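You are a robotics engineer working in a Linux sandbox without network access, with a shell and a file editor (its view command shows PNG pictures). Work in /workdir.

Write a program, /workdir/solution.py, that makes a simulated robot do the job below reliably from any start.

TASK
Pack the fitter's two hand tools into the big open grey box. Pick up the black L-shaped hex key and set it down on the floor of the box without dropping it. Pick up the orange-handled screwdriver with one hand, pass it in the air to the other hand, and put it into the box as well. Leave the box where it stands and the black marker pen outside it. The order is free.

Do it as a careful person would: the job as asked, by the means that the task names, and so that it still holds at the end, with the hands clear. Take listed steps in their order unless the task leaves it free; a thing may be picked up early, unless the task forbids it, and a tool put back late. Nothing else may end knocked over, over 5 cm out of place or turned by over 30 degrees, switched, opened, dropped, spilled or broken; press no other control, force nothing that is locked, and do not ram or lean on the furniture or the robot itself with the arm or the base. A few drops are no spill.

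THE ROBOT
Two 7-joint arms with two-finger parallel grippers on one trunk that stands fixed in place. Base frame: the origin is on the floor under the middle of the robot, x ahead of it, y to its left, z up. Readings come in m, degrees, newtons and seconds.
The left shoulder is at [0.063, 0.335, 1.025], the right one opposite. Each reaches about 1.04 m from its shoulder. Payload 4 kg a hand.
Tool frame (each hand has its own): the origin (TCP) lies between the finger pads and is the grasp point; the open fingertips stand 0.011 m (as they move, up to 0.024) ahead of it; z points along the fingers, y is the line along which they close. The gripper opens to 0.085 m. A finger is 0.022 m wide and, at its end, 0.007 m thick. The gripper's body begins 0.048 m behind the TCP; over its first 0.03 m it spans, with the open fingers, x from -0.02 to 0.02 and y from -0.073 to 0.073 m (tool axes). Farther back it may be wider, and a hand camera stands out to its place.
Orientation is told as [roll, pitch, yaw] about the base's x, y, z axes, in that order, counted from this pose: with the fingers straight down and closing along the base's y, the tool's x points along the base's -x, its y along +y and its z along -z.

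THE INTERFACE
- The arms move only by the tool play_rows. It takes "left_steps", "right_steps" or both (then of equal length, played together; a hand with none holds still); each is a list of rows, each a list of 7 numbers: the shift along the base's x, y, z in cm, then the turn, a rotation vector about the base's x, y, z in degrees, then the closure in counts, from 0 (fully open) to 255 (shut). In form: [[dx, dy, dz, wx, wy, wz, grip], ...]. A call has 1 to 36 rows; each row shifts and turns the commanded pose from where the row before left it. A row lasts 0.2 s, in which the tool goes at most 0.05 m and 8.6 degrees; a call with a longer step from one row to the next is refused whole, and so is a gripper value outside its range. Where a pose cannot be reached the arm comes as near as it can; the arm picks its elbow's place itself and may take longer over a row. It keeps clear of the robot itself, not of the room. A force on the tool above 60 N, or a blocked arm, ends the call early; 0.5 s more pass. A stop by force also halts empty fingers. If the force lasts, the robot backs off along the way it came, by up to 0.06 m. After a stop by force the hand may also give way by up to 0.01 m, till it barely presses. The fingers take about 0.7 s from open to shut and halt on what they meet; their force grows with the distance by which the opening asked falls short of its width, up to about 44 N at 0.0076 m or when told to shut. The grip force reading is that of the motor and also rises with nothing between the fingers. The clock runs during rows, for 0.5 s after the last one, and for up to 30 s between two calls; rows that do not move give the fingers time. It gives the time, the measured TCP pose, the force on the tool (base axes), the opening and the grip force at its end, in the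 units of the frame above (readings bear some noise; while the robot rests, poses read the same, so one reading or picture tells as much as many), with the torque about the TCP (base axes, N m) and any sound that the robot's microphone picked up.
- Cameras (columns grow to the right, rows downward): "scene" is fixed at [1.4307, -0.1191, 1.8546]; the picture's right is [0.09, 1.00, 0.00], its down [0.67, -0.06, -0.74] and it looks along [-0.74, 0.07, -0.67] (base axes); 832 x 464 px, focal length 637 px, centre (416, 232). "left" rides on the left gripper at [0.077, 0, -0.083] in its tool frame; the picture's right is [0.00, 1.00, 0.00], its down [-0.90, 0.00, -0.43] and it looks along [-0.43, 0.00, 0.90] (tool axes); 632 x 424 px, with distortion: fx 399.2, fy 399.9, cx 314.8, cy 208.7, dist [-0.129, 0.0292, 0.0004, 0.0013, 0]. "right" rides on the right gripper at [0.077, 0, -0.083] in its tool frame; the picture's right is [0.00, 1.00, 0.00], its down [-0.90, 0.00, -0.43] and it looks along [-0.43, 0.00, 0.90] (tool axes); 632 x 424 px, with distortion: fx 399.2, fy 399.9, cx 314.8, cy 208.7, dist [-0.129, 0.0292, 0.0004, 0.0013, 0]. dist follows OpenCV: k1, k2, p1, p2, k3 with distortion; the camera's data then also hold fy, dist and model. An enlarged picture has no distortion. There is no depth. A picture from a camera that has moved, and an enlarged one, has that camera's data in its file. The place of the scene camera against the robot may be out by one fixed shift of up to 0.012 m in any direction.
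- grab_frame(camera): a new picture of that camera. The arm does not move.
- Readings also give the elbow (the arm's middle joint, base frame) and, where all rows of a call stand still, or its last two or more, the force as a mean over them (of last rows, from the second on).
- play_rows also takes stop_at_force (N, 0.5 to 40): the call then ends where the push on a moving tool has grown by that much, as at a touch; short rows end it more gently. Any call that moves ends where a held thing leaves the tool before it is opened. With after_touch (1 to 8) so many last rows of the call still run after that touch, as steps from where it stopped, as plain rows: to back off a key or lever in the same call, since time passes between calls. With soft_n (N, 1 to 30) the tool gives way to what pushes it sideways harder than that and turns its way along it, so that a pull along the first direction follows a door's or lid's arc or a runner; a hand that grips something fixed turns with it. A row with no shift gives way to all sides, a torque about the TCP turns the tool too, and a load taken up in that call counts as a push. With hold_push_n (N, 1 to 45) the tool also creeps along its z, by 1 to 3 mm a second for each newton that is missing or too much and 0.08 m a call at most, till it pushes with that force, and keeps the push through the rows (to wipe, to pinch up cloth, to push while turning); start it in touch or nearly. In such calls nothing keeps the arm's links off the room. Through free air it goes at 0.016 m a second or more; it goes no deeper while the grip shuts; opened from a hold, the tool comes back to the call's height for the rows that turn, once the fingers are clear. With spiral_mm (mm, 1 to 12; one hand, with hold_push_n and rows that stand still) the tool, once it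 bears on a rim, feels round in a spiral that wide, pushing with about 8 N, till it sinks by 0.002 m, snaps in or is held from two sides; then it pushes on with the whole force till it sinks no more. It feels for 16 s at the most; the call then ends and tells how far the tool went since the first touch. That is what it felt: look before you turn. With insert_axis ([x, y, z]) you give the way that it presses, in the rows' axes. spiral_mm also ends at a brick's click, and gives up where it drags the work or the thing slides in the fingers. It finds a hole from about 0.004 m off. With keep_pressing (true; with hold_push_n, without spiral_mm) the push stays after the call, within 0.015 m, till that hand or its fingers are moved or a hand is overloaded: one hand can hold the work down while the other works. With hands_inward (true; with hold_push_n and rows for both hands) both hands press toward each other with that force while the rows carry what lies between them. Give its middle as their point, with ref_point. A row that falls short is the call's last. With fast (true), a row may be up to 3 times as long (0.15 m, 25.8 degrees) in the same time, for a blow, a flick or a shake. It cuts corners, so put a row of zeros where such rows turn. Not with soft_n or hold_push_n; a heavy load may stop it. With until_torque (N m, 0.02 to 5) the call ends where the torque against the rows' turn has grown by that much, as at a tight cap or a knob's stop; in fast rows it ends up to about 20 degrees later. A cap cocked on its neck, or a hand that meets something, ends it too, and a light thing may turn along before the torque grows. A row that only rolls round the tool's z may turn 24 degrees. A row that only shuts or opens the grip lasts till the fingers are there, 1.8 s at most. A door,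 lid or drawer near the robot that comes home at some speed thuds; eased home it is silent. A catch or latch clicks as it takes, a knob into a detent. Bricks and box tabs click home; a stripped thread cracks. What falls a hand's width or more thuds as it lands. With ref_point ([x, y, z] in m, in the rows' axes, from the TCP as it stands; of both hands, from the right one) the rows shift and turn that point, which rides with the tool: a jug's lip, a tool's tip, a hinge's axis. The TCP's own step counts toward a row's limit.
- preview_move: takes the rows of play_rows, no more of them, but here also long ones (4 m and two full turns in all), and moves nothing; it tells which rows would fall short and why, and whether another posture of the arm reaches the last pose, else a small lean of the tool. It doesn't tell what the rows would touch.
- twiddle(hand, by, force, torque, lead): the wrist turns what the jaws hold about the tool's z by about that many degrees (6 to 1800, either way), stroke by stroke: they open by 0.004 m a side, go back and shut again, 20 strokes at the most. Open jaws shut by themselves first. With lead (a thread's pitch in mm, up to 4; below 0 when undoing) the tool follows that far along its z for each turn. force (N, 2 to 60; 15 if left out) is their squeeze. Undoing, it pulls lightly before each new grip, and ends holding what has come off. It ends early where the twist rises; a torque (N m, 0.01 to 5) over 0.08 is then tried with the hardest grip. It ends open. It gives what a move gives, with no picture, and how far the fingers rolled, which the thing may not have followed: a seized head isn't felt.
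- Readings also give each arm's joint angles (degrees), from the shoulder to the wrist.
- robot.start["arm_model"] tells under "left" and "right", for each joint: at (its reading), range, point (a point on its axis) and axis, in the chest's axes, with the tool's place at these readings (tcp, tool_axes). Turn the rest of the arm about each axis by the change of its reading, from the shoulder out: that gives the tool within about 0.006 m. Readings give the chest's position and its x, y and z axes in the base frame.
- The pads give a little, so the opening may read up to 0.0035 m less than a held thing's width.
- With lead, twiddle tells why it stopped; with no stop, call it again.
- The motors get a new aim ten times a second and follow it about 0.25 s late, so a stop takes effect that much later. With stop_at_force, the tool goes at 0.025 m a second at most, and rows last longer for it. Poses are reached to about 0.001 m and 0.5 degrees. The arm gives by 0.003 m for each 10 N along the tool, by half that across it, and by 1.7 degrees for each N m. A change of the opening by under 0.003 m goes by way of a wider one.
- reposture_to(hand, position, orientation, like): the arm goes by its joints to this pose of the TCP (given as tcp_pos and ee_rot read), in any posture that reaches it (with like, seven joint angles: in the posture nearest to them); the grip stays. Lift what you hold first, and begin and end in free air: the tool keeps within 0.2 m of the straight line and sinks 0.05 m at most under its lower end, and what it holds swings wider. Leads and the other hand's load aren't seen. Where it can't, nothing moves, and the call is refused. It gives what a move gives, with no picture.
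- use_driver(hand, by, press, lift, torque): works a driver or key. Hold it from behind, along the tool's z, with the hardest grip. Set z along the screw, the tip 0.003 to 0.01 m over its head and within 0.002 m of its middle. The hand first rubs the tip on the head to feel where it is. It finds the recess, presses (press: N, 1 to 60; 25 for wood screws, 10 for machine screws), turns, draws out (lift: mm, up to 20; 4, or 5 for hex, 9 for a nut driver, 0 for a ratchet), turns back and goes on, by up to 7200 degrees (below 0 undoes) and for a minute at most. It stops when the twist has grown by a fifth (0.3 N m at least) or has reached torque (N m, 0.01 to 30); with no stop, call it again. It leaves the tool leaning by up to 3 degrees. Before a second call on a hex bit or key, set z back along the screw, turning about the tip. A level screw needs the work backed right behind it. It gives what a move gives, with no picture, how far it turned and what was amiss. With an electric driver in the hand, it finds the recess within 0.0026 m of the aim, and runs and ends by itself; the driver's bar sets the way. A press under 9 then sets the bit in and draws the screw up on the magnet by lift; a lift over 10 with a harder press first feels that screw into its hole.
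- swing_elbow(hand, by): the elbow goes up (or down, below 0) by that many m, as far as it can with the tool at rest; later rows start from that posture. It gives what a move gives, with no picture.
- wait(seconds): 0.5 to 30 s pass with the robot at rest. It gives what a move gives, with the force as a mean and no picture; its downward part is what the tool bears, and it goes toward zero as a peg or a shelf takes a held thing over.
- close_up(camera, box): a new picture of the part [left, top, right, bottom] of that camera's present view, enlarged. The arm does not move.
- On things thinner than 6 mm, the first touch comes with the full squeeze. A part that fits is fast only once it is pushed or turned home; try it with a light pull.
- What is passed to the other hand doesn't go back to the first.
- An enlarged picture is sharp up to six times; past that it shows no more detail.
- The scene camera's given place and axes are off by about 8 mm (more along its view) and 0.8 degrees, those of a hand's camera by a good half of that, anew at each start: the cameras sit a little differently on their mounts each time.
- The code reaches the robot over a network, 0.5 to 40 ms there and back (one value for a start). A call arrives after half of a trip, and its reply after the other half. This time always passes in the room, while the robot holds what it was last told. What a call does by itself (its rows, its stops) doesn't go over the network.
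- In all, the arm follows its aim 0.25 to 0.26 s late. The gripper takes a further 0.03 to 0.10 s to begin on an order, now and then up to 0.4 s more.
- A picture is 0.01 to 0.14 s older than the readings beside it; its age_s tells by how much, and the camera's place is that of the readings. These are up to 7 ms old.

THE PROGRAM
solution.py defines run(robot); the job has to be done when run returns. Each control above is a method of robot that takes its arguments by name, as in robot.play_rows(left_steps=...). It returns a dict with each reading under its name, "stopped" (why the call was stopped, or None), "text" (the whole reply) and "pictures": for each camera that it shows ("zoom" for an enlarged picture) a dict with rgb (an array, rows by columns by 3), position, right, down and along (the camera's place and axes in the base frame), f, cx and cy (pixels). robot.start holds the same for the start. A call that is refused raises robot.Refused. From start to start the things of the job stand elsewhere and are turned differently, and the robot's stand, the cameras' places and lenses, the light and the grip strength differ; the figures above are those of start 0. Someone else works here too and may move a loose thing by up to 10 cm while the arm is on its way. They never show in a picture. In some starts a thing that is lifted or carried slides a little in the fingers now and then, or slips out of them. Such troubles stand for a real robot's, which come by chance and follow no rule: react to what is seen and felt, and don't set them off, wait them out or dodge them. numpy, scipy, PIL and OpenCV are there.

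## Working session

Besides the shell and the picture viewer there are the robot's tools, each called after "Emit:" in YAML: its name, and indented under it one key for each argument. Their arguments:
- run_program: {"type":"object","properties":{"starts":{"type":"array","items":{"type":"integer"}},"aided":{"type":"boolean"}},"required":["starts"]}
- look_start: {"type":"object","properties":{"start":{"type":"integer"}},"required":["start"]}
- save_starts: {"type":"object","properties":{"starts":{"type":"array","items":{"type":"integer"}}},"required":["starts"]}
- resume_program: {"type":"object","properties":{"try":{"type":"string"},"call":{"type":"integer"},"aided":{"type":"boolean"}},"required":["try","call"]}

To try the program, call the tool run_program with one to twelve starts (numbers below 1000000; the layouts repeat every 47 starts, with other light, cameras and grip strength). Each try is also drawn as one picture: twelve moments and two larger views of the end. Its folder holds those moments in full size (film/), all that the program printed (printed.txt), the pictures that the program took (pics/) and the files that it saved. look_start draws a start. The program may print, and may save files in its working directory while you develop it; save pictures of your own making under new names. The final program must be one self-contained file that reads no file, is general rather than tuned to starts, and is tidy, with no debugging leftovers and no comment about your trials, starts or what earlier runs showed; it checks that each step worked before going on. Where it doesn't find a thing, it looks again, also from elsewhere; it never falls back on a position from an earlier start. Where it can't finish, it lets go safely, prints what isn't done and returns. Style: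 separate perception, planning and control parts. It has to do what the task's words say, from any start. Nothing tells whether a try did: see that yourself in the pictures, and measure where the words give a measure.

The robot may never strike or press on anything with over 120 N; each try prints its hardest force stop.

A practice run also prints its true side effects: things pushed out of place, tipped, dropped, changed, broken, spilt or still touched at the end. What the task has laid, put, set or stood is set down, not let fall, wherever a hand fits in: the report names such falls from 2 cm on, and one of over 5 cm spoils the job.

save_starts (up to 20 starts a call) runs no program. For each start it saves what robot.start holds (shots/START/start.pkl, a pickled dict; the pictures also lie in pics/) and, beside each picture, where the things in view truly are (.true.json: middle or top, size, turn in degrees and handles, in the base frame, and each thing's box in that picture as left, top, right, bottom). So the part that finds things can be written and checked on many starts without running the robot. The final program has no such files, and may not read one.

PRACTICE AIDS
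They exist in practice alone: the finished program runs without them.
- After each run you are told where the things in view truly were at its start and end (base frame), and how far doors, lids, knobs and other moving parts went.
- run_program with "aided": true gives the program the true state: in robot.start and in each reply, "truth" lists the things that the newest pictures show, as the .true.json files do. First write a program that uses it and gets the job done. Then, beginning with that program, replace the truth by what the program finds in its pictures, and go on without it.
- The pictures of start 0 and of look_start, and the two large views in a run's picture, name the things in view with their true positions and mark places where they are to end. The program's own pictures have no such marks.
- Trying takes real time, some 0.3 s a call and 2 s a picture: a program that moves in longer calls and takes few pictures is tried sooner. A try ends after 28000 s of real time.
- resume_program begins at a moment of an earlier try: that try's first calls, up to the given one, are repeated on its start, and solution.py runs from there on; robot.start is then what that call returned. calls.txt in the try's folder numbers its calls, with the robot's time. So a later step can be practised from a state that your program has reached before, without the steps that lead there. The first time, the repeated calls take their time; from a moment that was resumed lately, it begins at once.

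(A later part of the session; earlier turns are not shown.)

```bash
cd /workdir; cat src/50_task.py
```

```text
# =====================================================================================
# The job
# =====================================================================================

SURVEY_DISTANCE = 0.42
BENCH_SURVEY = ((0.48, -0.10), (0.48, -0.40), (0.72, -0.40), (0.72, -0.12), (0.58, -0.25))
BOX_SURVEY = ((0.72, 0.18), (0.92, 0.18), (0.58, 0.15), (0.75, 0.38), (0.75, -0.05))


@dataclass(eq=False)
class Tool:
    """One of the two tools, and what is known of it."""
    shape: Shape
    find: object
    lying: Pose = None      # where it lies, if that is known
    last_seen: np.ndarray = None
    holder: str = None
    grip: Grip = None
    receiver: str = None    # the hand that it was passed to
    packed: bool = False

    @property
    def needs_passing(self):
        return self.shape is DRIVER and self.receiver is None

    def lies_at(self, pose):
        self.lying, self.last_seen, self.holder, self.grip = pose, pose.out(self.shape.middle), None, None


class Job:
    def __init__(self, robot):
        self.controls = Controls(robot)
        self.arms = {hand: Arm(robot.start, hand) for hand in HANDS}
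        self.tools = [Tool(KEY, find_key), Tool(DRIVER, find_driver)]
        self.bench, self.box = BenchMap(), None

    # ------------------------------------------------------------ what is where

    def held_by(self, hand):
        return next((tool for tool in self.tools if tool.holder == hand), None)

    def body(self, hand):
        tool = self.held_by(hand)
        return tool.grip.body if tool else hand_spheres(round(self.controls.gap(hand), 2))

    def lying_spheres(self, but=None):
        return [placed(tool.lying, tool.shape.spheres) for tool in self.tools if tool.lying and tool is not but]

    def room(self, but=None):
        """The bench, the box and the tools that lie about."""
        return Room(self.bench, self.box, self.lying_spheres(but))

    def room_for(self, hand):
        """The same with the other arm, as it stands."""
        other = other_hand(hand)
        return self.room().including(placed(self.controls.pose(other), self.body(other)),
                                     self.arms[other].links(self.controls.posture(other)[None])[0])

    # ------------------------------------------------------------ moving about

    def travel(self, hand, posture):
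        """Goes through free air to a posture."""
        arm, controls, tool = self.arms[hand], self.controls, self.held_by(hand)
        load = tool.grip.pose.out(tool.shape.middle) if tool else None
        poses = plan_route(arm, self.room_for(hand), controls.posture(hand), posture, self.body(hand), load)
        stopped = controls.play(hand, poses)
        self.check_hold(hand)
        if not stopped and np.abs(controls.posture(hand) - posture).max() > 0.35:
            controls.raise_elbow(hand, arm.forward(posture[None])[1][0, 3, 2])
            self.check_hold(hand)
        if not stopped and controls.miss(hand, poses[-1]) > 0.005:
            controls.straight(hand, poses[-1])
            self.check_hold(hand)
        if controls.miss(hand, poses[-1]) > 0.01:
            raise Setback(f"the {hand} arm didn't get where it was sent")

    def rest(self, hand):
        arm, poses = self.arms[hand], resting_poses(self.arms[hand])
        if np.linalg.norm(self.controls.pose(hand).p - poses.p[0]) > 0.02:
            costs = np.zeros(len(poses.p))
            self.travel(hand, plan_pose(arm, self.room_for(hand), self.controls.posture(hand), poses, costs, self.body(hand)))

    def look_at(self, hand, target, distance=SURVEY_DISTANCE, spin=np.pi):
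        self.controls.set_gap(hand, FULL_GAP)
        now = self.controls.posture(hand)
        self.travel(hand, plan_look(self.arms[hand], self.room_for(hand), now, target, distance, self.body(hand), spin))
        return self.controls.look(hand)

    def check_hold(self, hand):
        """Raises a setback if the hand has lost the tool that it should hold."""
        tool = self.held_by(hand)
        if tool and self.controls.gap(hand) < 0.0015:
            tool.last_seen = (self.controls.pose(hand) @ tool.grip.pose).out(tool.shape.middle)
            tool.holder = tool.grip = None
            raise Setback(f"the {tool.shape.name} slipped out of the {hand} hand")

    # ------------------------------------------------------------ looking for things

    def locate_box(self):
        """Finds the box roughly with the scene camera, then exactly from above."""
        rough = find_box(self.controls.look("scene"))
        targets = ([rough.pose.p[:2]] if rough else []) + list(BOX_SURVEY)
        self.box = None
        for _ in range(8):
            if not targets:
                break
            target = np.r_[targets.pop(0), BOX_RIM_Z - 0.03]
            view = self.look_at("left", target, 0.42)
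            self.controls.calibrate("left")
            seen = find_box(view, target)
            if seen and seen.score > 0.85:
                self.box = seen.pose
                return
            if seen and seen.score > 0.7 and np.linalg.norm(seen.pose.p[:2] - target[:2]) > 0.04:
                targets.insert(0, seen.pose.p[:2])
        raise Setback("the box wasn't found")

    def survey(self):
        """Looks over the bench from several places; finds the tools and what stands round them."""
        views = [self.look_at("left", np.array([0.52, 0.1, BENCH_Z]))]
        self.controls.calibrate("left")
        self.rest("left")
        views += [self.look_at("right", np.r_[place, BENCH_Z]) for place in BENCH_SURVEY]
        self.controls.calibrate("right")
        for tool in self.tools:
            seen = best_of(tool.find(view, self.box) for view in views)
            if seen:
                tool.lies_at(seen.pose)
        self.bench.add(views, self.box, self.lying_spheres())

    def search(self, tool):
        """Looks for a tool where it was last seen, then in the box and all over the bench."""
        targets = [self.box.p[:2], *BENCH_SURVEY]
        if tool.last_seen is not None:
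            targets.insert(0, tool.last_seen[:2])
        for spin, target in product((np.pi, np.pi / 2), targets):
            hand = "left" if target[1] > -0.02 else "right"
            self.rest(other_hand(hand))
            view = self.look_at(hand, np.r_[target, BENCH_Z], spin=spin)
            seen = tool.find(view, self.box)
            if seen and seen.score > 0.7:
                tool.lies_at(seen.pose)
                self.bench.add([view], self.box, self.lying_spheres())
                return
        raise Setback(f"the {tool.shape.name} wasn't found")

    # ------------------------------------------------------------ the steps

    def choose_pick(self, tool):
        """The best approach of either hand, judged also by what has to follow it."""
        room, known = self.room(but=tool), {}

        def packing_cost(hand, grip):
            kind = hand, grip.spot.rod, tuple(np.round(grip.pose.R[2], 1))
            if kind not in known:
                plan = plan_packing(self.arms[hand], room, grip)
                known[kind] = min(plan.cost if plan else np.inf, 8)
            return known[kind]

        def then(hand, grip):
            if tool.needs_passing:
                return 4 * np.linalg.norm(self.box.p - self.arms[other_hand(hand)].shoulder)
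            return packing_cost(hand, grip) + 20 * (tool.receiver == other_hand(hand))

        plans = [plan_pick(arm, room, tool.shape, tool.lying, then) for arm in self.arms.values()]
        if not any(plans):
            raise Setback(f"no way for the fingers to get at the {tool.shape.name}")
        return min(filter(None, plans), key=lambda plan: plan[0].cost)

    def pick(self, tool):
        controls, shape = self.controls, tool.shape
        way, spot = self.choose_pick(tool)
        hand = way.hand
        self.rest(other_hand(hand))
        controls.set_gap(hand, FULL_GAP)
        self.travel(hand, way.posture)

        expected, tool.lying = tool.lying, None
        seen = tool.find(controls.look(hand), self.box, tool.last_seen)
        if seen is None:
            raise Setback(f"the {shape.name} isn't where it was")
        tool.lies_at(seen.pose)
        if np.abs(placed(seen.pose, shape.spheres) - placed(expected, shape.spheres)).max() > 0.012:
            raise Setback(f"the {shape.name} has been moved")
        goal = seen.pose @ expected.inverse() @ way.goal
        entry = goal.shifted(way.entry.p - way.goal.p)

        controls.set_gap(hand, spot.opening)
        controls.straight(hand, entry)
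        arrived = controls.come_to(hand, goal.shifted(0.08 * (entry.p - goal.p)))
        touched = arrived and controls.feel_down(hand, goal, 0.004)
        height = controls.pose(hand).p[2] - goal.p[2]
        if not arrived or height > 0.003:
            controls.straight(hand, entry)
            raise Setback(f"the {hand} hand met something on its way to the {shape.name}")
        controls.straight(hand, goal.shifted((height * touched + rise_to_shut(spot)) * UP), 0.002)
        controls.set_gap(hand, 0)
        if not 0.4 * spot.width < controls.gap(hand) < spot.width + 0.006:
            controls.set_gap(hand, spot.opening)
            controls.straight(hand, entry)
            raise Setback(f"the {hand} hand missed the {shape.name}")
        tool.holder, tool.grip, tool.lying = hand, grip_from(shape, spot, goal, seen.pose), None
        if tool.receiver != hand:
            tool.receiver = None

        controls.straight(hand, controls.pose(hand).shifted(0.008 * UP), 0.005)
        self.check_hold(hand)
        lift = plan_lift(self.arms[hand], self.room(), controls.pose(hand), tool.grip)
        controls.straight(hand, controls.pose(hand).shifted(lift), 0.012)
        self.check_hold(hand)

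    def choose_pass(self, tool):
        """The grip for the second hand, with which it can pack the tool, and where the hands meet."""
        giver, taker = self.arms[tool.holder], self.arms[other_hand(tool.holder)]
        grips, room, now, plans = taking_grips(tool.grip), self.room(), self.controls.posture(tool.holder), {}

        def cost(i):
            packing = plan_packing(taker, room, grips[i][1])
            plans[i] = packing and plan_meeting(giver, taker, room, now, tool.grip, grips[i][1])
            return grips[i][0] + max(packing.cost - 0.5, 0) + max(plans[i][0].cost - 1.5, 0) if plans[i] else np.inf

        best, _ = cheapest([own for own, _ in grips], cost)
        if best is None:
            raise Setback("no way to pass the screwdriver on")
        return grips[best][1], *plans[best]

    def pass_on(self, tool):
        controls = self.controls
        grip, giving, taking = self.choose_pass(tool)
        giver, taker = giving.hand, taking.hand
        self.travel(giver, self.arms[giver].solve(giving.goal[None])[0][0])
        controls.set_gap(taker, FULL_GAP)
        self.travel(taker, taking.posture)

        expected = controls.pose(giver) @ tool.grip.pose
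        hand = controls.pose(giver)
        seen = fit_driver([controls.look(giver), controls.look(taker)], expected, plane_moves(hand.R[:, 1], hand.R[:, 0]))
        self.check_hold(giver)
        goal = seen.pose @ (giving.goal @ tool.grip.pose).inverse() @ taking.goal
        entry = goal.shifted(-STAND_OFF * goal.R[:, 2])

        controls.set_gap(taker, grip.spot.opening)
        controls.straight(taker, entry)
        if not controls.come_to(taker, goal):
            controls.straight(taker, entry)
            raise Setback(f"the {taker} hand couldn't get to the screwdriver")
        controls.set_gap(taker, 0)
        if not 0.4 * grip.spot.width < controls.gap(taker) < grip.spot.width + 0.006:
            controls.set_gap(taker, grip.spot.opening)
            controls.straight(taker, entry)
            self.check_hold(giver)
            raise Setback(f"the {taker} hand missed the screwdriver")
        controls.set_gap(giver, tool.grip.spot.opening)
        tool.holder, tool.receiver, tool.grip = taker, taker, grip
        controls.straight(giver, giving.entry, 0.012)
        self.check_hold(taker)

    def put_down(self, tool):
        """Sets the tool down in the box or, if this hand can't get there, within the other's reach."""
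        controls, hand, grip = self.controls, tool.holder, tool.grip
        arm, other = self.arms[hand], other_hand(hand)
        self.rest(other)
        way = packing = plan_packing(arm, self.room(), grip)
        if packing is None:
            way = plan_relay(arm, self.arms[other], self.room(), grip)
        if way is None:
            raise Setback(f"no place to set the {tool.shape.name} down")
        self.travel(hand, way.posture)

        arrived = controls.come_to(hand, way.goal.shifted(0.01 * unit(way.entry.p - way.goal.p)))
        self.check_hold(hand)
        touched = arrived and controls.feel_down(hand, way.goal, 0.008)
        self.check_hold(hand)
        if not touched:
            controls.straight(hand, way.entry)
            raise Setback(f"the {tool.shape.name} didn't come down where the ground should be")
        pose = controls.pose(hand)
        controls.straight(hand, pose.shifted((0.0005 + 0.006 * abs(pose.R[2, 1])) * UP), 0.002)
        controls.set_gap(hand, controls.gap(hand) + 0.014)
        tool.lies_at(pose @ grip.pose)
        tool.packed = packing is not None
        controls.straight(hand, controls.pose(hand).shifted(-0.012 * pose.R[:, 2]), 0.005)
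        controls.straight(hand, way.entry, 0.015)

    def inspect(self):
        """Looks into the box and keeps as packed only what is seen on its floor."""
        self.rest("right")
        view = self.look_at("left", self.box.p, 0.45)
        for tool in self.tools:
            seen = tool.find(view, self.box, self.box.p)

    def advance(self, tool):
        """Does the next step for this tool."""
        if tool.holder is None and tool.lying is None:
            self.search(tool)
        elif tool.holder is None:
            self.pick(tool)
        elif tool.needs_passing:
            self.pass_on(tool)
        else:
            self.put_down(tool)

    def run(self):
        self.locate_box()
        self.survey()
        for tool in self.tools:
            for _ in range(8):
                if not tool.packed:
                    try:
                        self.advance(tool)
                    except Setback as setback:
                        print(f"Setback: {setback}.")
        self.inspect()
        for hand in HANDS:
            self.rest(hand)


def run(robot):
    Job(robot).run()
```

```bash
cd /workdir; cat src/40_control.py; cat src/00_head.py src/10_shapes.py src/12_tools.py
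```

```text
# =====================================================================================
# Control
# =====================================================================================

CLOSURES = (255, 245, 235, 225, 215, 200, 180, 150, 120, 90, 60, 30, 0)
GAPS = (0.0, 0.0023, 0.0063, 0.0105, 0.0134, 0.0182, 0.0255, 0.0352, 0.0451, 0.0555, 0.0652, 0.0754, 0.085)
ROWS_PER_CALL = 36


class Controls:
    """The robot's moves and cameras, with its newest readings."""

    def __init__(self, robot):
        self.robot, self.now = robot, dict(robot.start)
        self.closure = dict.fromkeys(HANDS, 0)
        self.mounts = {}
        self.open_views = {hand: [self.view_in(robot.start, hand)] for hand in HANDS}

    def call(self, name, **arguments):
        try:
            reply = getattr(self.robot, name)(**arguments)
        except self.robot.Refused as refusal:
            raise Setback(f"the robot refused a call: {refusal}") from refusal
        self.now.update(reply)
        return reply

    def pose(self, hand):
        R = Rotation.from_euler("xyz", self.now[f"{hand}_ee_rot"], degrees=True).as_matrix() @ TOOL_DOWN
        return Pose(np.array(self.now[f"{hand}_tcp_pos"]), R)

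    def posture(self, hand):
        return np.radians(self.now[f"{hand}_joint angles"])

    def gap(self, hand):
        return self.now[f"{hand}_finger_gap"]

    # ------------------------------------------------------------ cameras

    def view_in(self, reply, camera):
        if camera == "scene":
            return View(reply["pictures"][camera], camera)
        mount = self.mounts.get(camera, np.zeros(6))
        return View(reply["pictures"][camera], camera, mount, self.pose(camera), self.gap(camera))

    def look(self, camera):
        view = self.view_in(self.call("grab_frame", camera=camera), camera)
        if camera in HANDS:
            other = other_hand(camera)
            view.hide(self.pose(other), hand_blocks(self.gap(other)))
            if self.closure[camera] == 0 and camera not in self.mounts:
                self.open_views[camera].append(view)
        return view

    def calibrate(self, hand):
        """Corrects the hand's camera, and its views so far, by where its fingers appear in them."""
        mount = None if hand in self.mounts else calibrate_mount(self.open_views[hand])
        if mount is not None:
            self.mounts[hand] = mount
            for view in self.open_views[hand]:
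                view.pose = view.given.nudged(mount)

    # ------------------------------------------------------------ moves

    def play(self, hand, poses, **options):
        """Takes the tool through the poses, one a row. Returns why it was stopped, or None."""
        start = self.pose(hand)
        shift, rotvec = Pose(np.r_[[start.p], poses.p[:-1]], np.r_[[start.R], poses.R[:-1]]).way_to(poses)
        rows = np.c_[100 * shift, np.degrees(rotvec), np.full(len(shift), self.closure[hand])]
        for first in range(0, len(rows), ROWS_PER_CALL):
            steps = {f"{hand}_steps": rows[first:first + ROWS_PER_CALL].tolist()}
            if self.call("play_rows", **steps, **options)["stopped"]:
                return self.now["stopped"]
        return None

    def straight(self, hand, goal, step=0.02, **options):
        """Moves on a straight line, by at most `step` a row."""
        start = self.pose(hand)
        shift, rotvec = start.way_to(goal)
        rows = max(np.linalg.norm(shift) / step, np.linalg.norm(rotvec) / 0.08)
        shares = eased(np.array([[0.0], [1.0]]), np.array([rows]))[1:]
        return self.play(hand, Pose(start.p + shares * shift, turn(shares * rotvec) @ start.R), **options)

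    def miss(self, hand, goal):
        """How far the tool is from a pose; a turn counts as it moves a point 0.1 m away."""
        shift, rotvec = self.pose(hand).way_to(goal)
        return np.linalg.norm(shift) + 0.1 * np.linalg.norm(rotvec)

    def raise_elbow(self, hand, height):
        rise = float(height - self.now[f"{hand}_elbow"][2])
        if rise > 0.01:
            self.call("swing_elbow", hand=hand, by=rise)

    def set_gap(self, hand, gap):
        """Opens or shuts the fingers to that gap; at zero they squeeze as hard as they can."""
        closure = int(round(np.interp(gap, GAPS, CLOSURES)))
        if closure != self.closure[hand]:
            self.closure[hand] = closure
            self.call("play_rows", **{f"{hand}_steps": [[0, 0, 0, 0, 0, 0, closure]]})

    def come_to(self, hand, goal):
        """Moves slowly on a straight line and stops at any touch. Returns whether it got there."""
        self.straight(hand, goal, stop_at_force=5)
        return self.miss(hand, goal) < 0.006

    def feel_down(self, hand, goal, beyond):
        """Creeps to the goal and at most so far below it. Returns whether it touched something."""
        return self.straight(hand, goal.shifted(-beyond * UP), 0.0012, stop_at_force=3) is not None
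"""Packs the hex key and the screwdriver into the grey box with a two-armed robot.

Parts: shapes and small geometry helpers, perception, planning, control, and the job itself.
Lengths are in metres and angles in radians unless a name or comment says otherwise.
"""
from dataclasses import dataclass, field
from functools import lru_cache
from itertools import product

import cv2
import numpy as np
from scipy import ndimage, optimize
from scipy.spatial import cKDTree
from scipy.spatial.transform import Rotation

# =====================================================================================
# Shapes and geometry
# =====================================================================================

HANDS = ("left", "right")
UP = np.array([0.0, 0.0, 1.0])
TOOL_DOWN = np.diag([-1.0, 1.0, -1.0])  # tool axes at roll = pitch = yaw = 0

BENCH_Z = 0.800                          # the bench top; each pick feels for it anew
CLUTTER_HEIGHT = 0.104                   # the tallest of the instruments near the tools
OVERHANG = 0.028                         # how far their handles may stick out

BOX_HEIGHT = 0.180
BOX_FLOOR_Z = BENCH_Z + 0.004
BOX_RIM_Z = BENCH_Z + BOX_HEIGHT
BOX_RIM_OUT = np.array([0.200, 0.150])   # half sizes
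BOX_RIM_IN = np.array([0.187, 0.138])
BOX_FLOOR = np.array([0.182, 0.132])
BOX_CORNERS = np.array([(x, y, z) for x in np.linspace(-1, 1, 5) for y in np.linspace(-1, 1, 5)
                        for z in (0, 0.5, 1)]) * (*(BOX_RIM_OUT - 0.002), BOX_HEIGHT)

# The key's frame: the origin is where its two arms' middle lines meet, the long arm runs along
# x and the short one along y. A key that lies on its other side has its z pointing down.
KEY_LONG, KEY_SHORT, KEY_RADIUS = 0.0922, 0.0335, 0.0025

# The screwdriver's frame: the origin is where the shaft leaves the handle; x points to the tip.
DRIVER_PROFILE = np.array([  # (x, radius)
    (-0.1030, 0.0030), (-0.1015, 0.0085), (-0.0975, 0.0132), (-0.0925, 0.0156), (-0.0865, 0.0162),
    (-0.0680, 0.0163), (-0.0490, 0.0162), (-0.0380, 0.0149), (-0.0245, 0.0121), (-0.0160, 0.0121),
    (-0.0080, 0.0128), (-0.0030, 0.0112), (0.0000, 0.0070), (0.0005, 0.0030), (0.1010, 0.0030)])
DRIVER_DARK = (-0.0865, -0.0245)         # the black grip between the two orange ends
DRIVER_RADIUS = 0.0155

FULL_GAP = 0.085
CAMERA_IN_TOOL = np.array([0.077, 0.0, -0.083])
CAMERA_AXES_IN_TOOL = np.array([[0, 1, 0], [-0.9026, 0, -0.4305], [-0.4305, 0, 0.9026]]).T


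def other_hand(hand):
    return HANDS[1 - HANDS.index(hand)]


def unit(v):
    v = np.asarray(v, float)
    return v / np.linalg.norm(v, axis=-1, keepdims=True)


def turn(rotvec):
    return Rotation.from_rotvec(rotvec).as_matrix()


def heading(angle):
    return np.stack([np.cos(angle), np.sin(angle), np.zeros_like(angle)], axis=-1)


def rotate(R, v):
    return (R @ np.asarray(v)[..., None])[..., 0]


def combinations(*choices):
    """Every combination of the choices, as one array for each."""
    return [axis.ravel() for axis in np.meshgrid(*choices, indexing="ij")]


@dataclass(frozen=True, eq=False)
class Pose:
    """A frame, or a stack of them: the origin p and the axes, the columns of R."""
    p: np.ndarray
    R: np.ndarray

    @staticmethod
    def flat(x, y, z, yaw):
        return Pose(np.stack(np.broadcast_arrays(x, y, z), axis=-1), turn(np.multiply.outer(yaw, UP)))

    @staticmethod
    def turned(axis, angle):
        return Pose(np.zeros(np.shape(angle) + (3,)), turn(np.multiply.outer(angle, axis)))

    @property
    def yaw(self):
        return np.arctan2(self.R[..., 1, 0], self.R[..., 0, 0])

    def __getitem__(self, index):
        return Pose(self.p[index], self.R[index])

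    def __matmul__(self, other):
        return Pose(self.p + rotate(self.R, other.p), self.R @ other.R)

    def inverse(self):
        back = np.swapaxes(self.R, -1, -2)
        return Pose(-rotate(back, self.p), back)

    def out(self, points):
        return points @ np.swapaxes(self.R, -1, -2) + (self.p if self.p.ndim == 1 else self.p[:, None])

    def into(self, points):
        return (points - self.p) @ self.R

    def shifted(self, by):
        p = self.p + by
        return Pose(p, np.broadcast_to(self.R, p.shape + (3,)))

    def nudged(self, delta):
        """Moved by a shift and a rotation vector in its own axes."""
        return self @ Pose(np.asarray(delta[:3]), turn(delta[3:]))

    def way_to(self, other):
        """The shift and the rotation vector, in the outer axes, that lead to the other pose."""
        return other.p - self.p, Rotation.from_matrix(other.R @ self.inverse().R).as_rotvec()


def box_distance(box, points, half):
    """The level distance of points from a rectangle of this half size round the box; below 0 inside."""
    beyond = np.abs(box.into(points)[..., :2]) - half
    return np.linalg.norm(np.maximum(beyond, 0), axis=-1) + np.minimum(beyond.max(axis=-1), 0)


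def tip_reach(gap):
    """How far the fingertips stand ahead of the TCP; the fingers swing on parallel links."""
    return np.sqrt(0.058 ** 2 - (gap / 2 - 0.0045) ** 2) - 0.0333


def hand_blocks(gap):
    """The gripper as boxes (low corner, high corner) in the tool frame; the pads come first."""
    half, tip = gap / 2, tip_reach(gap)
    knuckle = np.array([np.interp(gap, [0, 0.042, 0.085], v)
                        for v in ([0.056, 0.0615, 0.0635], [-0.064, -0.076, -0.089])])
    finger = [((-0.011, half, tip - 0.038), (0.011, half + 0.007, tip)),
              ((-0.007, half, tip - 0.045), (0.007, half + 0.014, tip - 0.006))]
    for start, end, width in (((half + 0.027, tip - 0.051), knuckle, 0.013),
                              ((half + 0.009, tip - 0.045), (0.013, -0.078), 0.018),
                              (knuckle, (0.035, -0.085), 0.008)):
        for y, z in np.linspace(start, end, 6):
            finger.append(((-width, y - 0.006, z - 0.006), (width, y + 0.006, z + 0.006)))
    blocks = []
    for low, high in finger:
        blocks += [(low, high), ((low[0], -high[1], low[2]), (high[0], -low[1], high[2]))]
    blocks += [((-0.018, -0.025, -0.065), (0.018, 0.025, -0.048)),    # palm
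               ((-0.020, -0.043, -0.103), (0.020, 0.043, -0.065)),
               ((-0.054, -0.017, -0.123), (-0.032, 0.017, -0.084)),   # box on the gripper's back
               ((0.037, -0.008, -0.128), (0.065, 0.008, -0.105)),     # camera bracket
               ((0.064, -0.022, -0.119), (0.098, 0.022, -0.084)),     # camera
               ((0.030, -0.046, -0.169), (0.077, 0.046, -0.137))]     # housing on the wrist
    return np.array(blocks)


def block_corners(block):
    return np.array(list(product(*np.transpose(block))))




def spheres_along(start, end, radius, step=0.005):
    """Rows (x, y, z, radius) that fill a rod."""
    points = np.linspace(start, end, 2 + int(np.linalg.norm(np.subtract(end, start)) / step))
    return np.c_[points, np.full(len(points), radius)]


def placed(pose, spheres):
    points = pose.out(spheres[:, :3])
    return np.concatenate([points, np.broadcast_to(spheres[:, 3:], points[..., :1].shape)], axis=-1)


@lru_cache
def hand_spheres(gap):
    """The hand in its tool frame: points on the edges of its blocks, and spheres for the wrist."""
    points = []
    for low, high in hand_blocks(gap):
        lattice = np.transpose(combinations(*(np.linspace(a, b, 2 + int((b - a) / 0.015)) for a, b in zip(low, high))))
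        points.append(lattice[np.sum((lattice == low) | (lattice == high), axis=1) >= 2])
    points = np.concatenate(points)
    points = points[np.sort(np.unique(np.round(points / 0.004), axis=0, return_index=True)[1])]
    return np.r_[np.pad(points, ((0, 0), (0, 1))),
                 spheres_along((0, 0, -0.115), (0, 0, -0.25), 0.038, 0.012),
                 spheres_along((0, 0, -0.28), (0, 0, -0.31), 0.05, 0.02)]


KEY_SPHERES = np.r_[spheres_along((0, 0, 0), (KEY_LONG - KEY_RADIUS, 0, 0), KEY_RADIUS),
                    spheres_along((0, 0, 0), (0, KEY_SHORT - KEY_RADIUS, 0), KEY_RADIUS)]
DRIVER_SPHERES = np.array([(x, 0, 0, min(np.interp(x, *DRIVER_PROFILE.T), 0.103 + x, max(0.002 - x, 0.003)))
                           for x in np.arange(-0.092, 0.1, 0.005)])

@dataclass(frozen=True)
class Spot:
    """A place where the fingers can take a tool: a point on a rod, in the tool's own frame."""
    point: tuple
    rod: tuple      # the rod's direction
    width: float
    opening: float  # the fingers' gap on the way there
    cost: float


@dataclass(frozen=True, eq=False)
class Shape:
    name: str
    spheres: np.ndarray
    middle: np.ndarray  # about its centre of mass
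    height: float       # of its axis when it lies
    spots: tuple
    rolls: tuple        # degrees by which a hand that picks it up may lean about the rod


KEY = Shape("hex key", KEY_SPHERES, np.array([0.034, 0.004, 0]), KEY_RADIUS,
            tuple(Spot((x, 0, 0), (1, 0, 0), 0.005, 0.020, cost)
                  for x, cost in ((0.036, 0), (0.024, 0.3), (0.052, 0.3), (0.068, 0.8), (0.081, 1.4)))
            + (Spot((0, 0.022, 0), (0, 1, 0), 0.005, 0.020, 1.0),), (0,))
DRIVER = Shape("screwdriver", DRIVER_SPHERES, np.array([-0.036, 0, 0]), DRIVER_RADIUS,
               (Spot((-0.016, 0, 0), (1, 0, 0), 0.025, 0.044, 0),
                Spot((-0.069, 0, 0), (1, 0, 0), 0.032, 0.052, 0.2),
                Spot((0.017, 0, 0), (1, 0, 0), 0.006, 0.024, 1.2),
                Spot((0.045, 0, 0), (1, 0, 0), 0.006, 0.024, 2.4)), (0, -10, 10, -20, 20, -32, 32))
```

```bash
cd /workdir; cat src/30_plan.py src/32_grasp.py
```

```text
# =====================================================================================
# Planning
# =====================================================================================

WRIST_TO_TCP = 0.3095
WRIST_REACH = 0.7325
LEAST_ROOM = 0.003       # no plan passes closer to anything than this
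TOUCH_CLEARANCE = 0.0005  # the shut fingertips end this far above the ground
STAND_OFF = 0.10         # a hand comes straight at a tool from this far away


class Setback(Exception):
    """A step didn't work. The job goes on from the state that the step left."""


class Arm:
    """The kinematics of one arm, for stacks of postures. Plans keep the elbow up."""

    def __init__(self, start, hand):
        model = start["arm_model"][hand]
        chest = Pose(np.array(start["chest position"]), np.transpose(start["chest axes"]))
        self.hand, self.at, self.limits = hand, np.radians(model["at"]), np.radians(model["range"])
        self.points, self.axes = chest.out(np.array(model["point"])), unit(model["axis"]) @ chest.R.T
        self.tool = chest @ Pose(np.array(model["tcp"]), np.transpose(model["tool_axes"]))
        self.shoulder = np.r_[self.points[0, :2], self.points[1, 2]]

    def forward(self, q):
        """The tool's poses, and the points and axes of the joints."""
        link, points, axes = Pose.turned(UP, np.zeros(len(q))), [], []
        for point, axis, angle in zip(self.points, self.axes, (q - self.at).T):
            points.append(link.R @ point + link.p)
            axes.append(link.R @ axis)
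            R = link.R @ turn(np.outer(angle, axis))
            link = Pose(points[-1] - R @ point, R)
        return link @ self.tool, np.stack(points, axis=1), np.stack(axes, axis=1)

    def links(self, q):
        """Spheres along the upper arm and the forearm."""
        points = self.forward(q)[1]
        centres = np.concatenate([np.linspace(points[:, a], points[:, a + 2], 12, axis=1) for a in (1, 3)], axis=1)
        return np.pad(centres, ((0, 0), (0, 0), (0, 1)), constant_values=0.05)

    def to_wrist(self, poses):
        return poses.p - WRIST_TO_TCP * poses.R[..., 2] - self.shoulder

    def reaches(self, poses):
        return np.linalg.norm(self.to_wrist(poses), axis=-1) < WRIST_REACH

    def pull_into_reach(self, poses):
        """The level shifts toward the shoulder that bring the poses just within reach."""
        wrist = self.to_wrist(poses)
        level = np.sqrt(np.maximum((WRIST_REACH - 1e-4) ** 2 - wrist[:, 2:] ** 2, 0))
        wrist[:, 2] = 0
        return np.minimum(level - np.linalg.norm(wrist, axis=1, keepdims=True), 0) * unit(wrist)

    def rough_posture(self, poses):
        """The postures that would reach the poses if the links had no sideways offsets."""
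        wrist = self.to_wrist(poses)
        upper, fore = np.linalg.norm(np.diff(self.points[1::2], axis=0), axis=1)
        span = np.clip(np.linalg.norm(wrist, axis=1), 0.2, upper + fore - 0.002)
        bend = np.arccos((span ** 2 - upper ** 2 - fore ** 2) / (2 * upper * fore))
        q = np.zeros((len(wrist), 7))
        ahead = np.cross(self.axes[1], UP)
        q[:, 0] = self.at[0] + self.axes[0, 2] * (np.arctan2(wrist[:, 1], wrist[:, 0]) - np.arctan2(ahead[1], ahead[0]))
        q[:, 1] = np.arccos(unit(wrist)[:, 2]) - np.arctan2(fore * np.sin(bend), upper + fore * np.cos(bend))
        q[:, 3] = bend
        straight, _, axes = self.forward(q)
        fingers, forearm = poses.R[..., 2], straight.R[..., 2]
        q[:, 4] = angle_about(axes[:, 4], axes[:, 5], np.cross(forearm, fingers))
        q[:, 5] = np.arccos(np.clip(np.sum(forearm * fingers, axis=1), -1, 1))
        return q

    def solve(self, poses):
        """The postures for the poses and a cost for nearness to the limits, infinite past them."""
        q, moving = self.rough_posture(poses), [0, 1, 3, 4, 5]
        for _ in range(5):
            tool, points, axes = self.forward(q)
            miss = np.c_[poses.p - tool.p, poses.R[..., 2] - tool.R[..., 2]]
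            slopes = np.concatenate([np.cross(axes, tool.p[:, None] - points),
                                     np.cross(axes, tool.R[:, None, :, 2])], axis=2)[:, moving]
            normal = slopes @ np.swapaxes(slopes, 1, 2) + 1e-5 * np.eye(5)
            q[:, moving] += np.clip(np.linalg.solve(normal, slopes @ miss[..., None])[..., 0], -0.3, 0.3)
        q[:, 6] = angle_about(axes[:, 6], tool.R[..., 0], poses.R[..., 0])
        margin = np.degrees(np.minimum(q - self.limits[:, 0], self.limits[:, 1] - q)) - (4, 4, 4, 6, 4, 4, 6)
        strain = np.sum(np.clip(1 - margin / (20, 20, 20, 30, 20, 20, 20), 0, 1) ** 2, axis=1)
        return q, np.where((margin.min(axis=1) > 0) & (np.abs(miss).max(axis=1) < 0.001), strain, np.inf)


def angle_about(axis, start, end):
    """The angle from start, which is square to the axis, round that axis to end."""
    return np.arctan2(np.sum(np.cross(start, end) * axis, axis=-1), np.sum(start * end, axis=-1))


class Room:
    """All that an arm has to keep clear of, but for the ground."""

    def __init__(self, bench, box, obstacles=()):
        self.bench, self.box, self.obstacles = bench, box, list(obstacles)
        self.groups = []
        for spheres in self.obstacles:
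            sizes = np.round(spheres[:, 3], 2)
            self.groups += [(cKDTree(spheres[sizes == size, :3]), spheres[sizes == size, 3]) for size in set(sizes)]

    def including(self, *obstacles):
        return Room(self.bench, self.box, self.obstacles + list(obstacles))

    def gaps(self, spheres, far=0.05):
        """The gap between each sphere and the nearest thing; gaps wider than `far` aren't exact."""
        points, radii = spheres[..., :3], spheres[..., 3]
        above = points[..., 2] - BOX_RIM_Z
        if self.box is None:
            gaps = np.maximum(above, WORK_LOW[0] - points[..., 0]) - radii
        else:
            inner = BOX_RIM_IN + np.minimum(above, 0)[..., None] / BOX_HEIGHT * (BOX_RIM_IN - BOX_FLOOR)
            wall = np.maximum(box_distance(self.box, points, BOX_RIM_OUT), -box_distance(self.box, points, inner))
            gaps = np.where(above > 0, np.hypot(np.maximum(wall, 0), above), wall)
            gaps = np.minimum(gaps, self.bench.distance(points)) - radii
        for tree, sizes in self.groups:
            span = (far + sizes.max() + radii)[..., None]
            near = np.all((points > tree.mins - span) & (points < tree.maxes + span), axis=-1)
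            distance, nearest = tree.query(points[near])
            gaps[near] = np.minimum(gaps[near], distance - sizes[nearest] - radii[near])
        return gaps

    def clearance(self, arm, q, body):
        """The least gap in each posture, for the arm's links and the body that rides on its tool."""
        return self.gaps(np.concatenate([placed(arm.forward(q)[0], body), arm.links(q)], axis=1)).min(axis=1)

    def risk(self, points):
        """From 0 to 1, how badly placed a thing would be that fell from there."""
        aside = self.bench.distance(points * (1, 1, 0) + BENCH_Z * UP)
        risk = np.clip(1 - np.minimum(aside / 0.04, (points[..., 0] - self.bench.front) / 0.09), 0, 1)
        return risk * (box_distance(self.box, points, BOX_FLOOR) > 0)


def crowding(clearance, wanted):
    """The cost of passing closer to things than wanted."""
    return np.where(clearance < LEAST_ROOM, np.inf, wanted / np.clip(clearance, LEAST_ROOM, wanted) - 1)


def cheapest(bounds, true_cost, patience=400):
    """The index with the lowest true cost, and that cost, given a lower bound for each."""
    best, lowest = None, np.inf
    for index in np.argsort(bounds)[:patience]:
        if not bounds[index] < lowest - 0.05:
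            break
        cost = true_cost(index)
        if cost < lowest:
            best, lowest = index, cost
    return best, lowest


@dataclass
class Approach:
    """A straight way of a hand from an entry to a goal."""
    hand: str
    posture: np.ndarray  # at the entry
    entry: Pose
    goal: Pose
    cost: float


class Approaches:
    """Many straight ways for one hand, each with a lower bound of its cost."""

    def __init__(self, arm, room, goals, backs, costs, body, wanted):
        self.arm, self.room, self.body, self.wanted = arm, room, body, wanted
        self.goals, self.backs, self.entries = goals, backs, goals.shifted(backs)
        self.costs = np.where(arm.reaches(goals) & arm.reaches(self.entries), costs, np.inf)
        self.bounds = np.full(len(costs), np.inf)
        self.postures = np.zeros((2, len(costs), 7))
        live = np.isfinite(self.costs)
        sample = np.r_[body[::19], body[body[:, 3] > 0.03]]
        self.bounds[live] = crowding(room.gaps(placed(goals[live], sample), wanted).min(axis=1), wanted)
        live = np.isfinite(self.bounds)
        for postures, poses in zip(self.postures, (self.entries, goals)) if live.any() else ():
            postures[live], strain = arm.solve(poses[live])
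            self.costs[live] += strain / 2
        self.bounds += self.costs

    def cost(self, i):
        shares = np.linspace(0, 1, 2 + int(np.linalg.norm(self.backs[i]) / 0.02))
        body = placed(self.goals[i].shifted(np.outer(shares, self.backs[i])), self.body)
        links = self.arm.links(self.postures[:, i])
        clearance = min(self.room.gaps(body, self.wanted).min(), self.room.gaps(links, self.wanted).min() - 0.01)
        return self.costs[i] + crowding(clearance, self.wanted)

    def take(self, i, cost):
        return Approach(self.arm.hand, self.postures[0, i], self.entries[i], self.goals[i], cost)


# ---------------------------------------------------------------- moving through free air

def eased(points, lengths):
    """Points, one a row, along a line of stretches that take so many rows; ends and bends are rounded."""
    marks = np.r_[0, np.cumsum(lengths + 1e-6)]
    times = np.linspace(0, marks[-1], int(marks[-1]) + 2)
    even = np.transpose([np.interp(times, marks, values) for values in np.transpose(points)])
    return ndimage.uniform_filter1d(np.pad(even, ((1, 1), (0, 0)), "edge"), 3, axis=0, mode="nearest")


def joint_path(arm, postures):
    """The postures, one a row, along straight lines in joint space."""
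    fine = np.concatenate([np.linspace(a, b, 12) for a, b in zip(postures, postures[1:])])
    poses = arm.forward(fine)[0]
    shift, rotvec = poses[:-1].way_to(poses[1:])
    return eased(fine, np.maximum(np.linalg.norm(shift, axis=1) / 0.035, np.linalg.norm(rotvec, axis=1) / 0.125))


def plan_route(arm, room, start, goal, body, load=None):
    """The tool's poses on a clear way between two postures. `load` is a held thing's middle."""
    ends = arm.forward(np.array([start, goal]))[0]
    detours = []
    for end in (ends[0], ends[1]):
        height, pull = combinations((0.95, 1.03, 1.09, 1.18, 1.28), (0, 0.1))
        inward = unit((arm.shoulder - end.p) * (1, 1, 0))
        q, strain = arm.solve(end.shifted(np.outer(height - end.p[2], UP) + np.outer(pull, inward)))
        detours.append([[]] + [[via] for via in q[np.isfinite(strain) & (height > end.p[2])]])
    paths = [joint_path(arm, [start, *up, *down, goal]) for up, down in product(*detours)]
    poses = [arm.forward(path)[0] for path in paths]
    steps = [np.linalg.norm(np.diff(way.p, axis=0, prepend=way.p[:1]), axis=1) for way in poses]
    efforts = [step.sum() + 0.005 * len(step) + (0 if load is None else 2 * step @ room.risk(way.out(load[None])[:, 0]))
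               for way, step in zip(poses, steps)]

    def cost(i):
        above = (placed(poses[i], body) @ (0, 0, 1, -1)).min(axis=1) - BENCH_Z
        clearance = np.minimum(room.clearance(arm, paths[i], body), above)
        gone = np.cumsum(steps[i])
        wanted = np.minimum(0.035, np.minimum(clearance[0] + 0.1 * gone, clearance[-1] + 0.1 * (gone[-1] - gone)))
        lack = np.max(wanted - clearance)
        return efforts[i] + 40 * lack if lack < 0.004 or clearance.min() > 0.012 else np.inf

    best, _ = cheapest(efforts, cost)
    if best is None:
        raise Setback(f"no clear way for the {arm.hand} arm")
    return poses[best]


def plan_pose(arm, room, now, poses, costs, body):
    """The posture for the best of these poses in free air."""
    q, strain = arm.solve(poses)
    costs = costs + strain + 0.1 * np.abs(q - now).max(axis=1)
    best, _ = cheapest(costs, lambda i: costs[i] + crowding(room.clearance(arm, q[i:i + 1], body)[0] - 0.015, 0.03))
    if best is None:
        raise Setback(f"no free place for the {arm.hand} hand")
    return q[best]


def plan_look(arm, room, now, target, distance, body, spin=np.pi):
    """A posture whose camera looks at the target, as nearly from above as the arm can."""
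    tilt, side, twist, nearer = combinations(np.radians(range(0, 50, 7)), np.radians((0, -50, 50)),
                                             np.radians(range(-180, 180, 45)), (1, 0.85))
    outward = np.arctan2(*(target - arm.shoulder)[1::-1])
    along = unit(np.tan(tilt)[:, None] * heading(outward + side) - UP)
    down = unit(np.cross(along, heading(spin + twist + np.pi / 2)))
    camera = Pose(target - (distance * nearer)[:, None] * along, np.stack([np.cross(down, along), down, along], -1))
    costs = 3 * tilt + 0.1 * np.abs(side) + 0.7 * np.abs(twist) + 5 * (1 - nearer)
    return plan_pose(arm, room, now, camera @ Pose(CAMERA_IN_TOOL, CAMERA_AXES_IN_TOOL).inverse(), costs, body)


def resting_poses(arm):
    """Upright poses well above the bench on the arm's own side."""
    yaw = np.radians(np.arange(-180, 180, 30))
    return Pose.flat(0.42 + 0 * yaw, np.copysign(0.5, arm.shoulder[1]), 1.12, yaw) @ Pose(np.zeros(3), TOOL_DOWN)
# ---------------------------------------------------------------- picking, passing, putting down

@dataclass
class Grip:
    """How a hand holds a tool: at which spot, and the tool's pose in the hand's frame."""
    shape: Shape
    spot: Spot
    pose: Pose

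    @property
    def spheres(self):
        return placed(self.pose, self.shape.spheres)

    @property
    def body(self):
        return np.r_[hand_spheres(self.spot.width), self.spheres]


def grasps_at(shape, spot, lying, rolls):
    """The hand's poses on a spot of a tool that lies there, with the lowest fingertip on the ground.

    Returns the poses and their costs; these are infinite where the pads would catch too little.
    """
    flip, pitch, roll = combinations((1, -1), np.radians((0, -12, 12, -24, 24, -36, 36)), np.radians(rolls))
    rod = lying.R @ spot.rod
    upright = Pose.turned(UP, np.arctan2(flip * rod[1], flip * rod[0])).R @ TOOL_DOWN
    R = turn(np.outer(roll, rod)) @ upright @ turn(np.outer(pitch, (0, 1, 0)))
    sideways, downward = R[:, 2, 0], R[:, 2, 2]
    lowest = (R[:, 2] @ hand_spheres(spot.opening)[:, :3].T).min(axis=1)
    chord = np.minimum(shape.height / np.maximum(np.abs(sideways), 1e-6), 0.022)
    x = -np.sign(sideways) * (0.022 - chord) / 2
    z = (shape.height + lowest - sideways * x) / downward
    hands = Pose(lying.out(np.array(spot.point)) - rotate(R, np.c_[x, 0 * x, z]), R)
    bite = tip_reach(spot.opening) - z
    costs = spot.cost + 3 * pitch ** 2 + 6 * roll ** 2
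    return hands, np.where(bite > 0.3 * shape.height, costs, np.inf)


def grip_from(shape, spot, hand, lying):
    """The grip that a hand gets which has touched the ground at this pose, has risen and has shut."""
    pose = hand.shifted(rise_to_shut(spot) * UP).inverse() @ lying
    return Grip(shape, spot, upright_in_hand(pose) if shape is DRIVER else pose)


def rise_to_shut(spot):
    return tip_reach(spot.width) - tip_reach(spot.opening) + TOUCH_CLEARANCE


def upright_in_hand(pose):
    """The round screwdriver's pose in a hand, rolled so that its z points back toward the wrist."""
    axis = pose.R[:, 0]
    across = unit(np.cross(axis, UP))
    return Pose(pose.p, np.c_[axis, across, np.cross(axis, across)])


def plan_pick(arm, room, shape, lying, then):
    """The best way for this arm to take a tool. `then` gives the cost of going on with a grip.

    Returns the approach and the spot, or None.
    """
    best = None
    for spot in sorted(shape.spots, key=lambda spot: spot.cost):
        if best and best[0].cost < spot.cost + 0.05:
            break
        hands, costs = grasps_at(shape, spot, lying, shape.rolls)
        ways = Approaches(arm, room, hands, -STAND_OFF * hands.R[..., 2], costs, hand_spheres(spot.opening), 0.016)
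        lowest = best[0].cost if best else np.inf

        def cost(i):
            own = ways.cost(i)
            return own + then(arm.hand, grip_from(shape, spot, hands[i], lying)) if own < lowest else np.inf

        index, total = cheapest(ways.bounds, cost)
        if total < lowest:
            best = ways.take(index, total), spot
    return best


def plan_lift(arm, room, hand, grip):
    """The shift that takes a tool, just clear of the ground, up and away from things and edges."""
    slant, side = combinations((0, 0.25, 0.6, 1.1), np.radians(np.arange(0, 360, 45)))
    lifts = 0.07 * (UP + slant[:, None] * heading(side))
    bounds = 0.4 * slant + arm.solve(hand.shifted(lifts))[1]

    def cost(i):
        poses = hand.shifted(np.outer(np.linspace(0.15, 1, 7), lifts[i]))
        tight = np.clip(1 - room.gaps(placed(poses, grip.body), 0.015).min(axis=1) / 0.015, 0, None)
        middles = (poses @ grip.pose).out(grip.shape.middle[None])[:, 0]
        return bounds[i] + 4 * np.mean(tight ** 2) + room.risk(middles).mean()

    best, _ = cheapest(bounds, cost)
    return lifts[best or 0]


def plan_put(arm, room, grip, places, costs, ground, rise, wanted):
    """The best way to set a held tool down with its middle on one of the places, or None."""
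    yaw, tilt = combinations(np.radians(np.arange(0, 360, 15)), np.radians((0, -10, 10, -20, 20, -28, 28, -35, 35)))
    as_picked = Pose.turned((1, 0, 0), 0.0 if grip.pose.R[2, 2] < 0 else np.pi)
    tools = Pose.turned(UP, yaw) @ Pose.turned((1, 0, 0), tilt) @ as_picked
    hands = tools @ grip.pose.inverse()
    middles = tools.out(grip.shape.middle[None])[:, 0]
    lowest = (placed(hands, grip.body) @ (0, 0, 1, -1)).min(axis=1)
    fall = middles[:, 2] - lowest - grip.shape.height
    turn_costs = np.where(fall < 0.014, 80 * fall + 2 * tilt ** 2 + 2 * (1 + hands.R[:, 2, 2]), np.inf)
    hands = hands.shifted(np.c_[-middles[:, :2], ground - lowest])

    turned, place, slant = combinations(np.flatnonzero(np.isfinite(turn_costs)), range(len(places)), (0, 0.5))
    keep = (slant == 0) | (hands.R[turned, 2, 2] > -0.99)
    turned, place, slant = turned[keep], place[keep], slant[keep]
    goals = hands[turned].shifted(places[place] * (1, 1, 0))
    pulls = arm.pull_into_reach(goals)
    goals = goals.shifted(pulls)
    backs = rise * (UP + slant[:, None] * (goals.R[..., 2] / goals.R[:, 2:, 2] - UP))
    totals = turn_costs[turned] + costs[place] + 0.05 * slant
    totals[(np.linalg.norm(pulls, axis=1) > 0.025) | ~arm.reaches(goals.shifted(backs))] = np.inf
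    order, best = np.argsort(totals)[:np.isfinite(totals).sum()], None
    for batch in np.split(order, range(600, len(order), 2400)):
        if not len(batch) or (best and best.cost < totals[batch[0]] + 0.3):
            break
        ways = Approaches(arm, room, goals[batch], backs[batch], totals[batch], grip.body, wanted)
        index, cost = cheapest(ways.bounds, ways.cost, 40)
        if index is not None and (best is None or cost < best.cost):
            best = ways.take(index, cost)
    return best


def plan_packing(arm, room, grip):
    """The best way to set a held tool down on the floor of the box, or None."""
    x, y = combinations(np.linspace(-0.125, 0.125, 11), np.linspace(-0.075, 0.075, 7))
    return plan_put(arm, room, grip, room.box.out(np.c_[x, y, 0 * x]), 20 * (x ** 2 + y ** 2),
                    BOX_FLOOR_Z, BOX_RIM_Z + 0.03 - BOX_FLOOR_Z, 0.04)


def plan_relay(arm, other, room, grip):
    """The best way to set a held tool down on the bench within the other arm's reach, or None."""
    x, y = combinations(room.bench.front + np.arange(0.07, 0.3, 0.03), np.arange(-0.3, 0.3, 0.03))
    places = np.c_[x, y, 0 * x]
    stretch = np.linalg.norm(places[:, :2] - other.shoulder[:2], axis=1)
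    fit = (room.risk(places) < 0.3) & (box_distance(room.box, places, BOX_RIM_OUT) > 0.06) & (stretch < 0.82)
    costs = 8 * np.maximum(stretch - 0.6, 0)
    return plan_put(arm, room, grip, places[fit], costs[fit], BENCH_Z, 0.07, 0.07) if fit.any() else None


def taking_grips(given):
    """The grips, best first and with their costs, that the second hand can get on the screwdriver."""
    lying, grips = Pose.flat(0, 0, 0, 0.0), []
    for spot in DRIVER.spots:
        if abs(spot.point[0] - given.spot.point[0]) > 0.05:
            hands, costs = grasps_at(DRIVER, spot, lying, (0,))
            grips += [(cost, grip_from(DRIVER, spot, hands[i], lying)) for i, cost in enumerate(costs)]
    return sorted(grips, key=lambda entry: entry[0])


def plan_meeting(giver, taker, room, now, given, taken):
    """Where the two hands meet in the air, a quarter turn apart round the screwdriver.

    Returns the giver's and the taker's approach, or None.
    """
    x, y, z, yaw, side, lean = combinations(
        room.bench.front + np.array([0.05, 0.11, 0.17]), np.arange(-0.3, 0.21, 0.06), (0.1, 0.15, 0.21, 0.27),
        np.radians(np.arange(0, 360, 20)), (1, -1), np.radians((45, 25, 65)))
    middles = np.c_[x, y, BENCH_Z + z]
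    level = Pose.flat(*middles.T, yaw).nudged([*-DRIVER.middle, 0, 0, 0])
    giving = level @ Pose.turned((1, 0, 0), side * lean) @ given.pose.inverse()
    taking = level @ Pose.turned((1, 0, 0), side * (lean - np.pi / 2)) @ taken.pose.inverse()
    apart = (giver.to_wrist(giving) + giver.shoulder - taker.to_wrist(taking) - taker.shoulder) @ unit(giver.shoulder - taker.shoulder)
    costs = 6 * z + 2 * room.risk(middles) + 2 * (lean - np.pi / 4) ** 2 + 3 * (0.44 - apart)
    costs += box_distance(room.box, middles, BOX_RIM_OUT) < 0.05
    costs[(apart < 0.15) | ~giver.reaches(giving) | ~taker.reaches(taking)] = np.inf
    pick = np.argsort(costs)[:2500]
    gives, takes = (Approaches(arm, room, poses[pick], -STAND_OFF * poses.R[pick, :, 2], costs[pick] / 2, body, 0.04)
                    for arm, poses, body in ((giver, giving, given.body), (taker, taking, hand_spheres(FULL_GAP))))
    travel = 0.25 * np.abs(gives.postures[1] - now).max(axis=1)

    def cost(i):
        own, far = (arm.links(ways.postures[1:, i])[0, :, :3] for arm, ways in ((giver, gives), (taker, takes)))
        return gives.cost(i) + takes.cost(i) + travel[i] + crowding(cKDTree(own).query(far)[0].min() - 0.13, 0.1)

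    index, total = cheapest(gives.bounds + takes.bounds + travel, cost)
    return None if index is None else (gives.take(index, total), takes.take(index, total))
```

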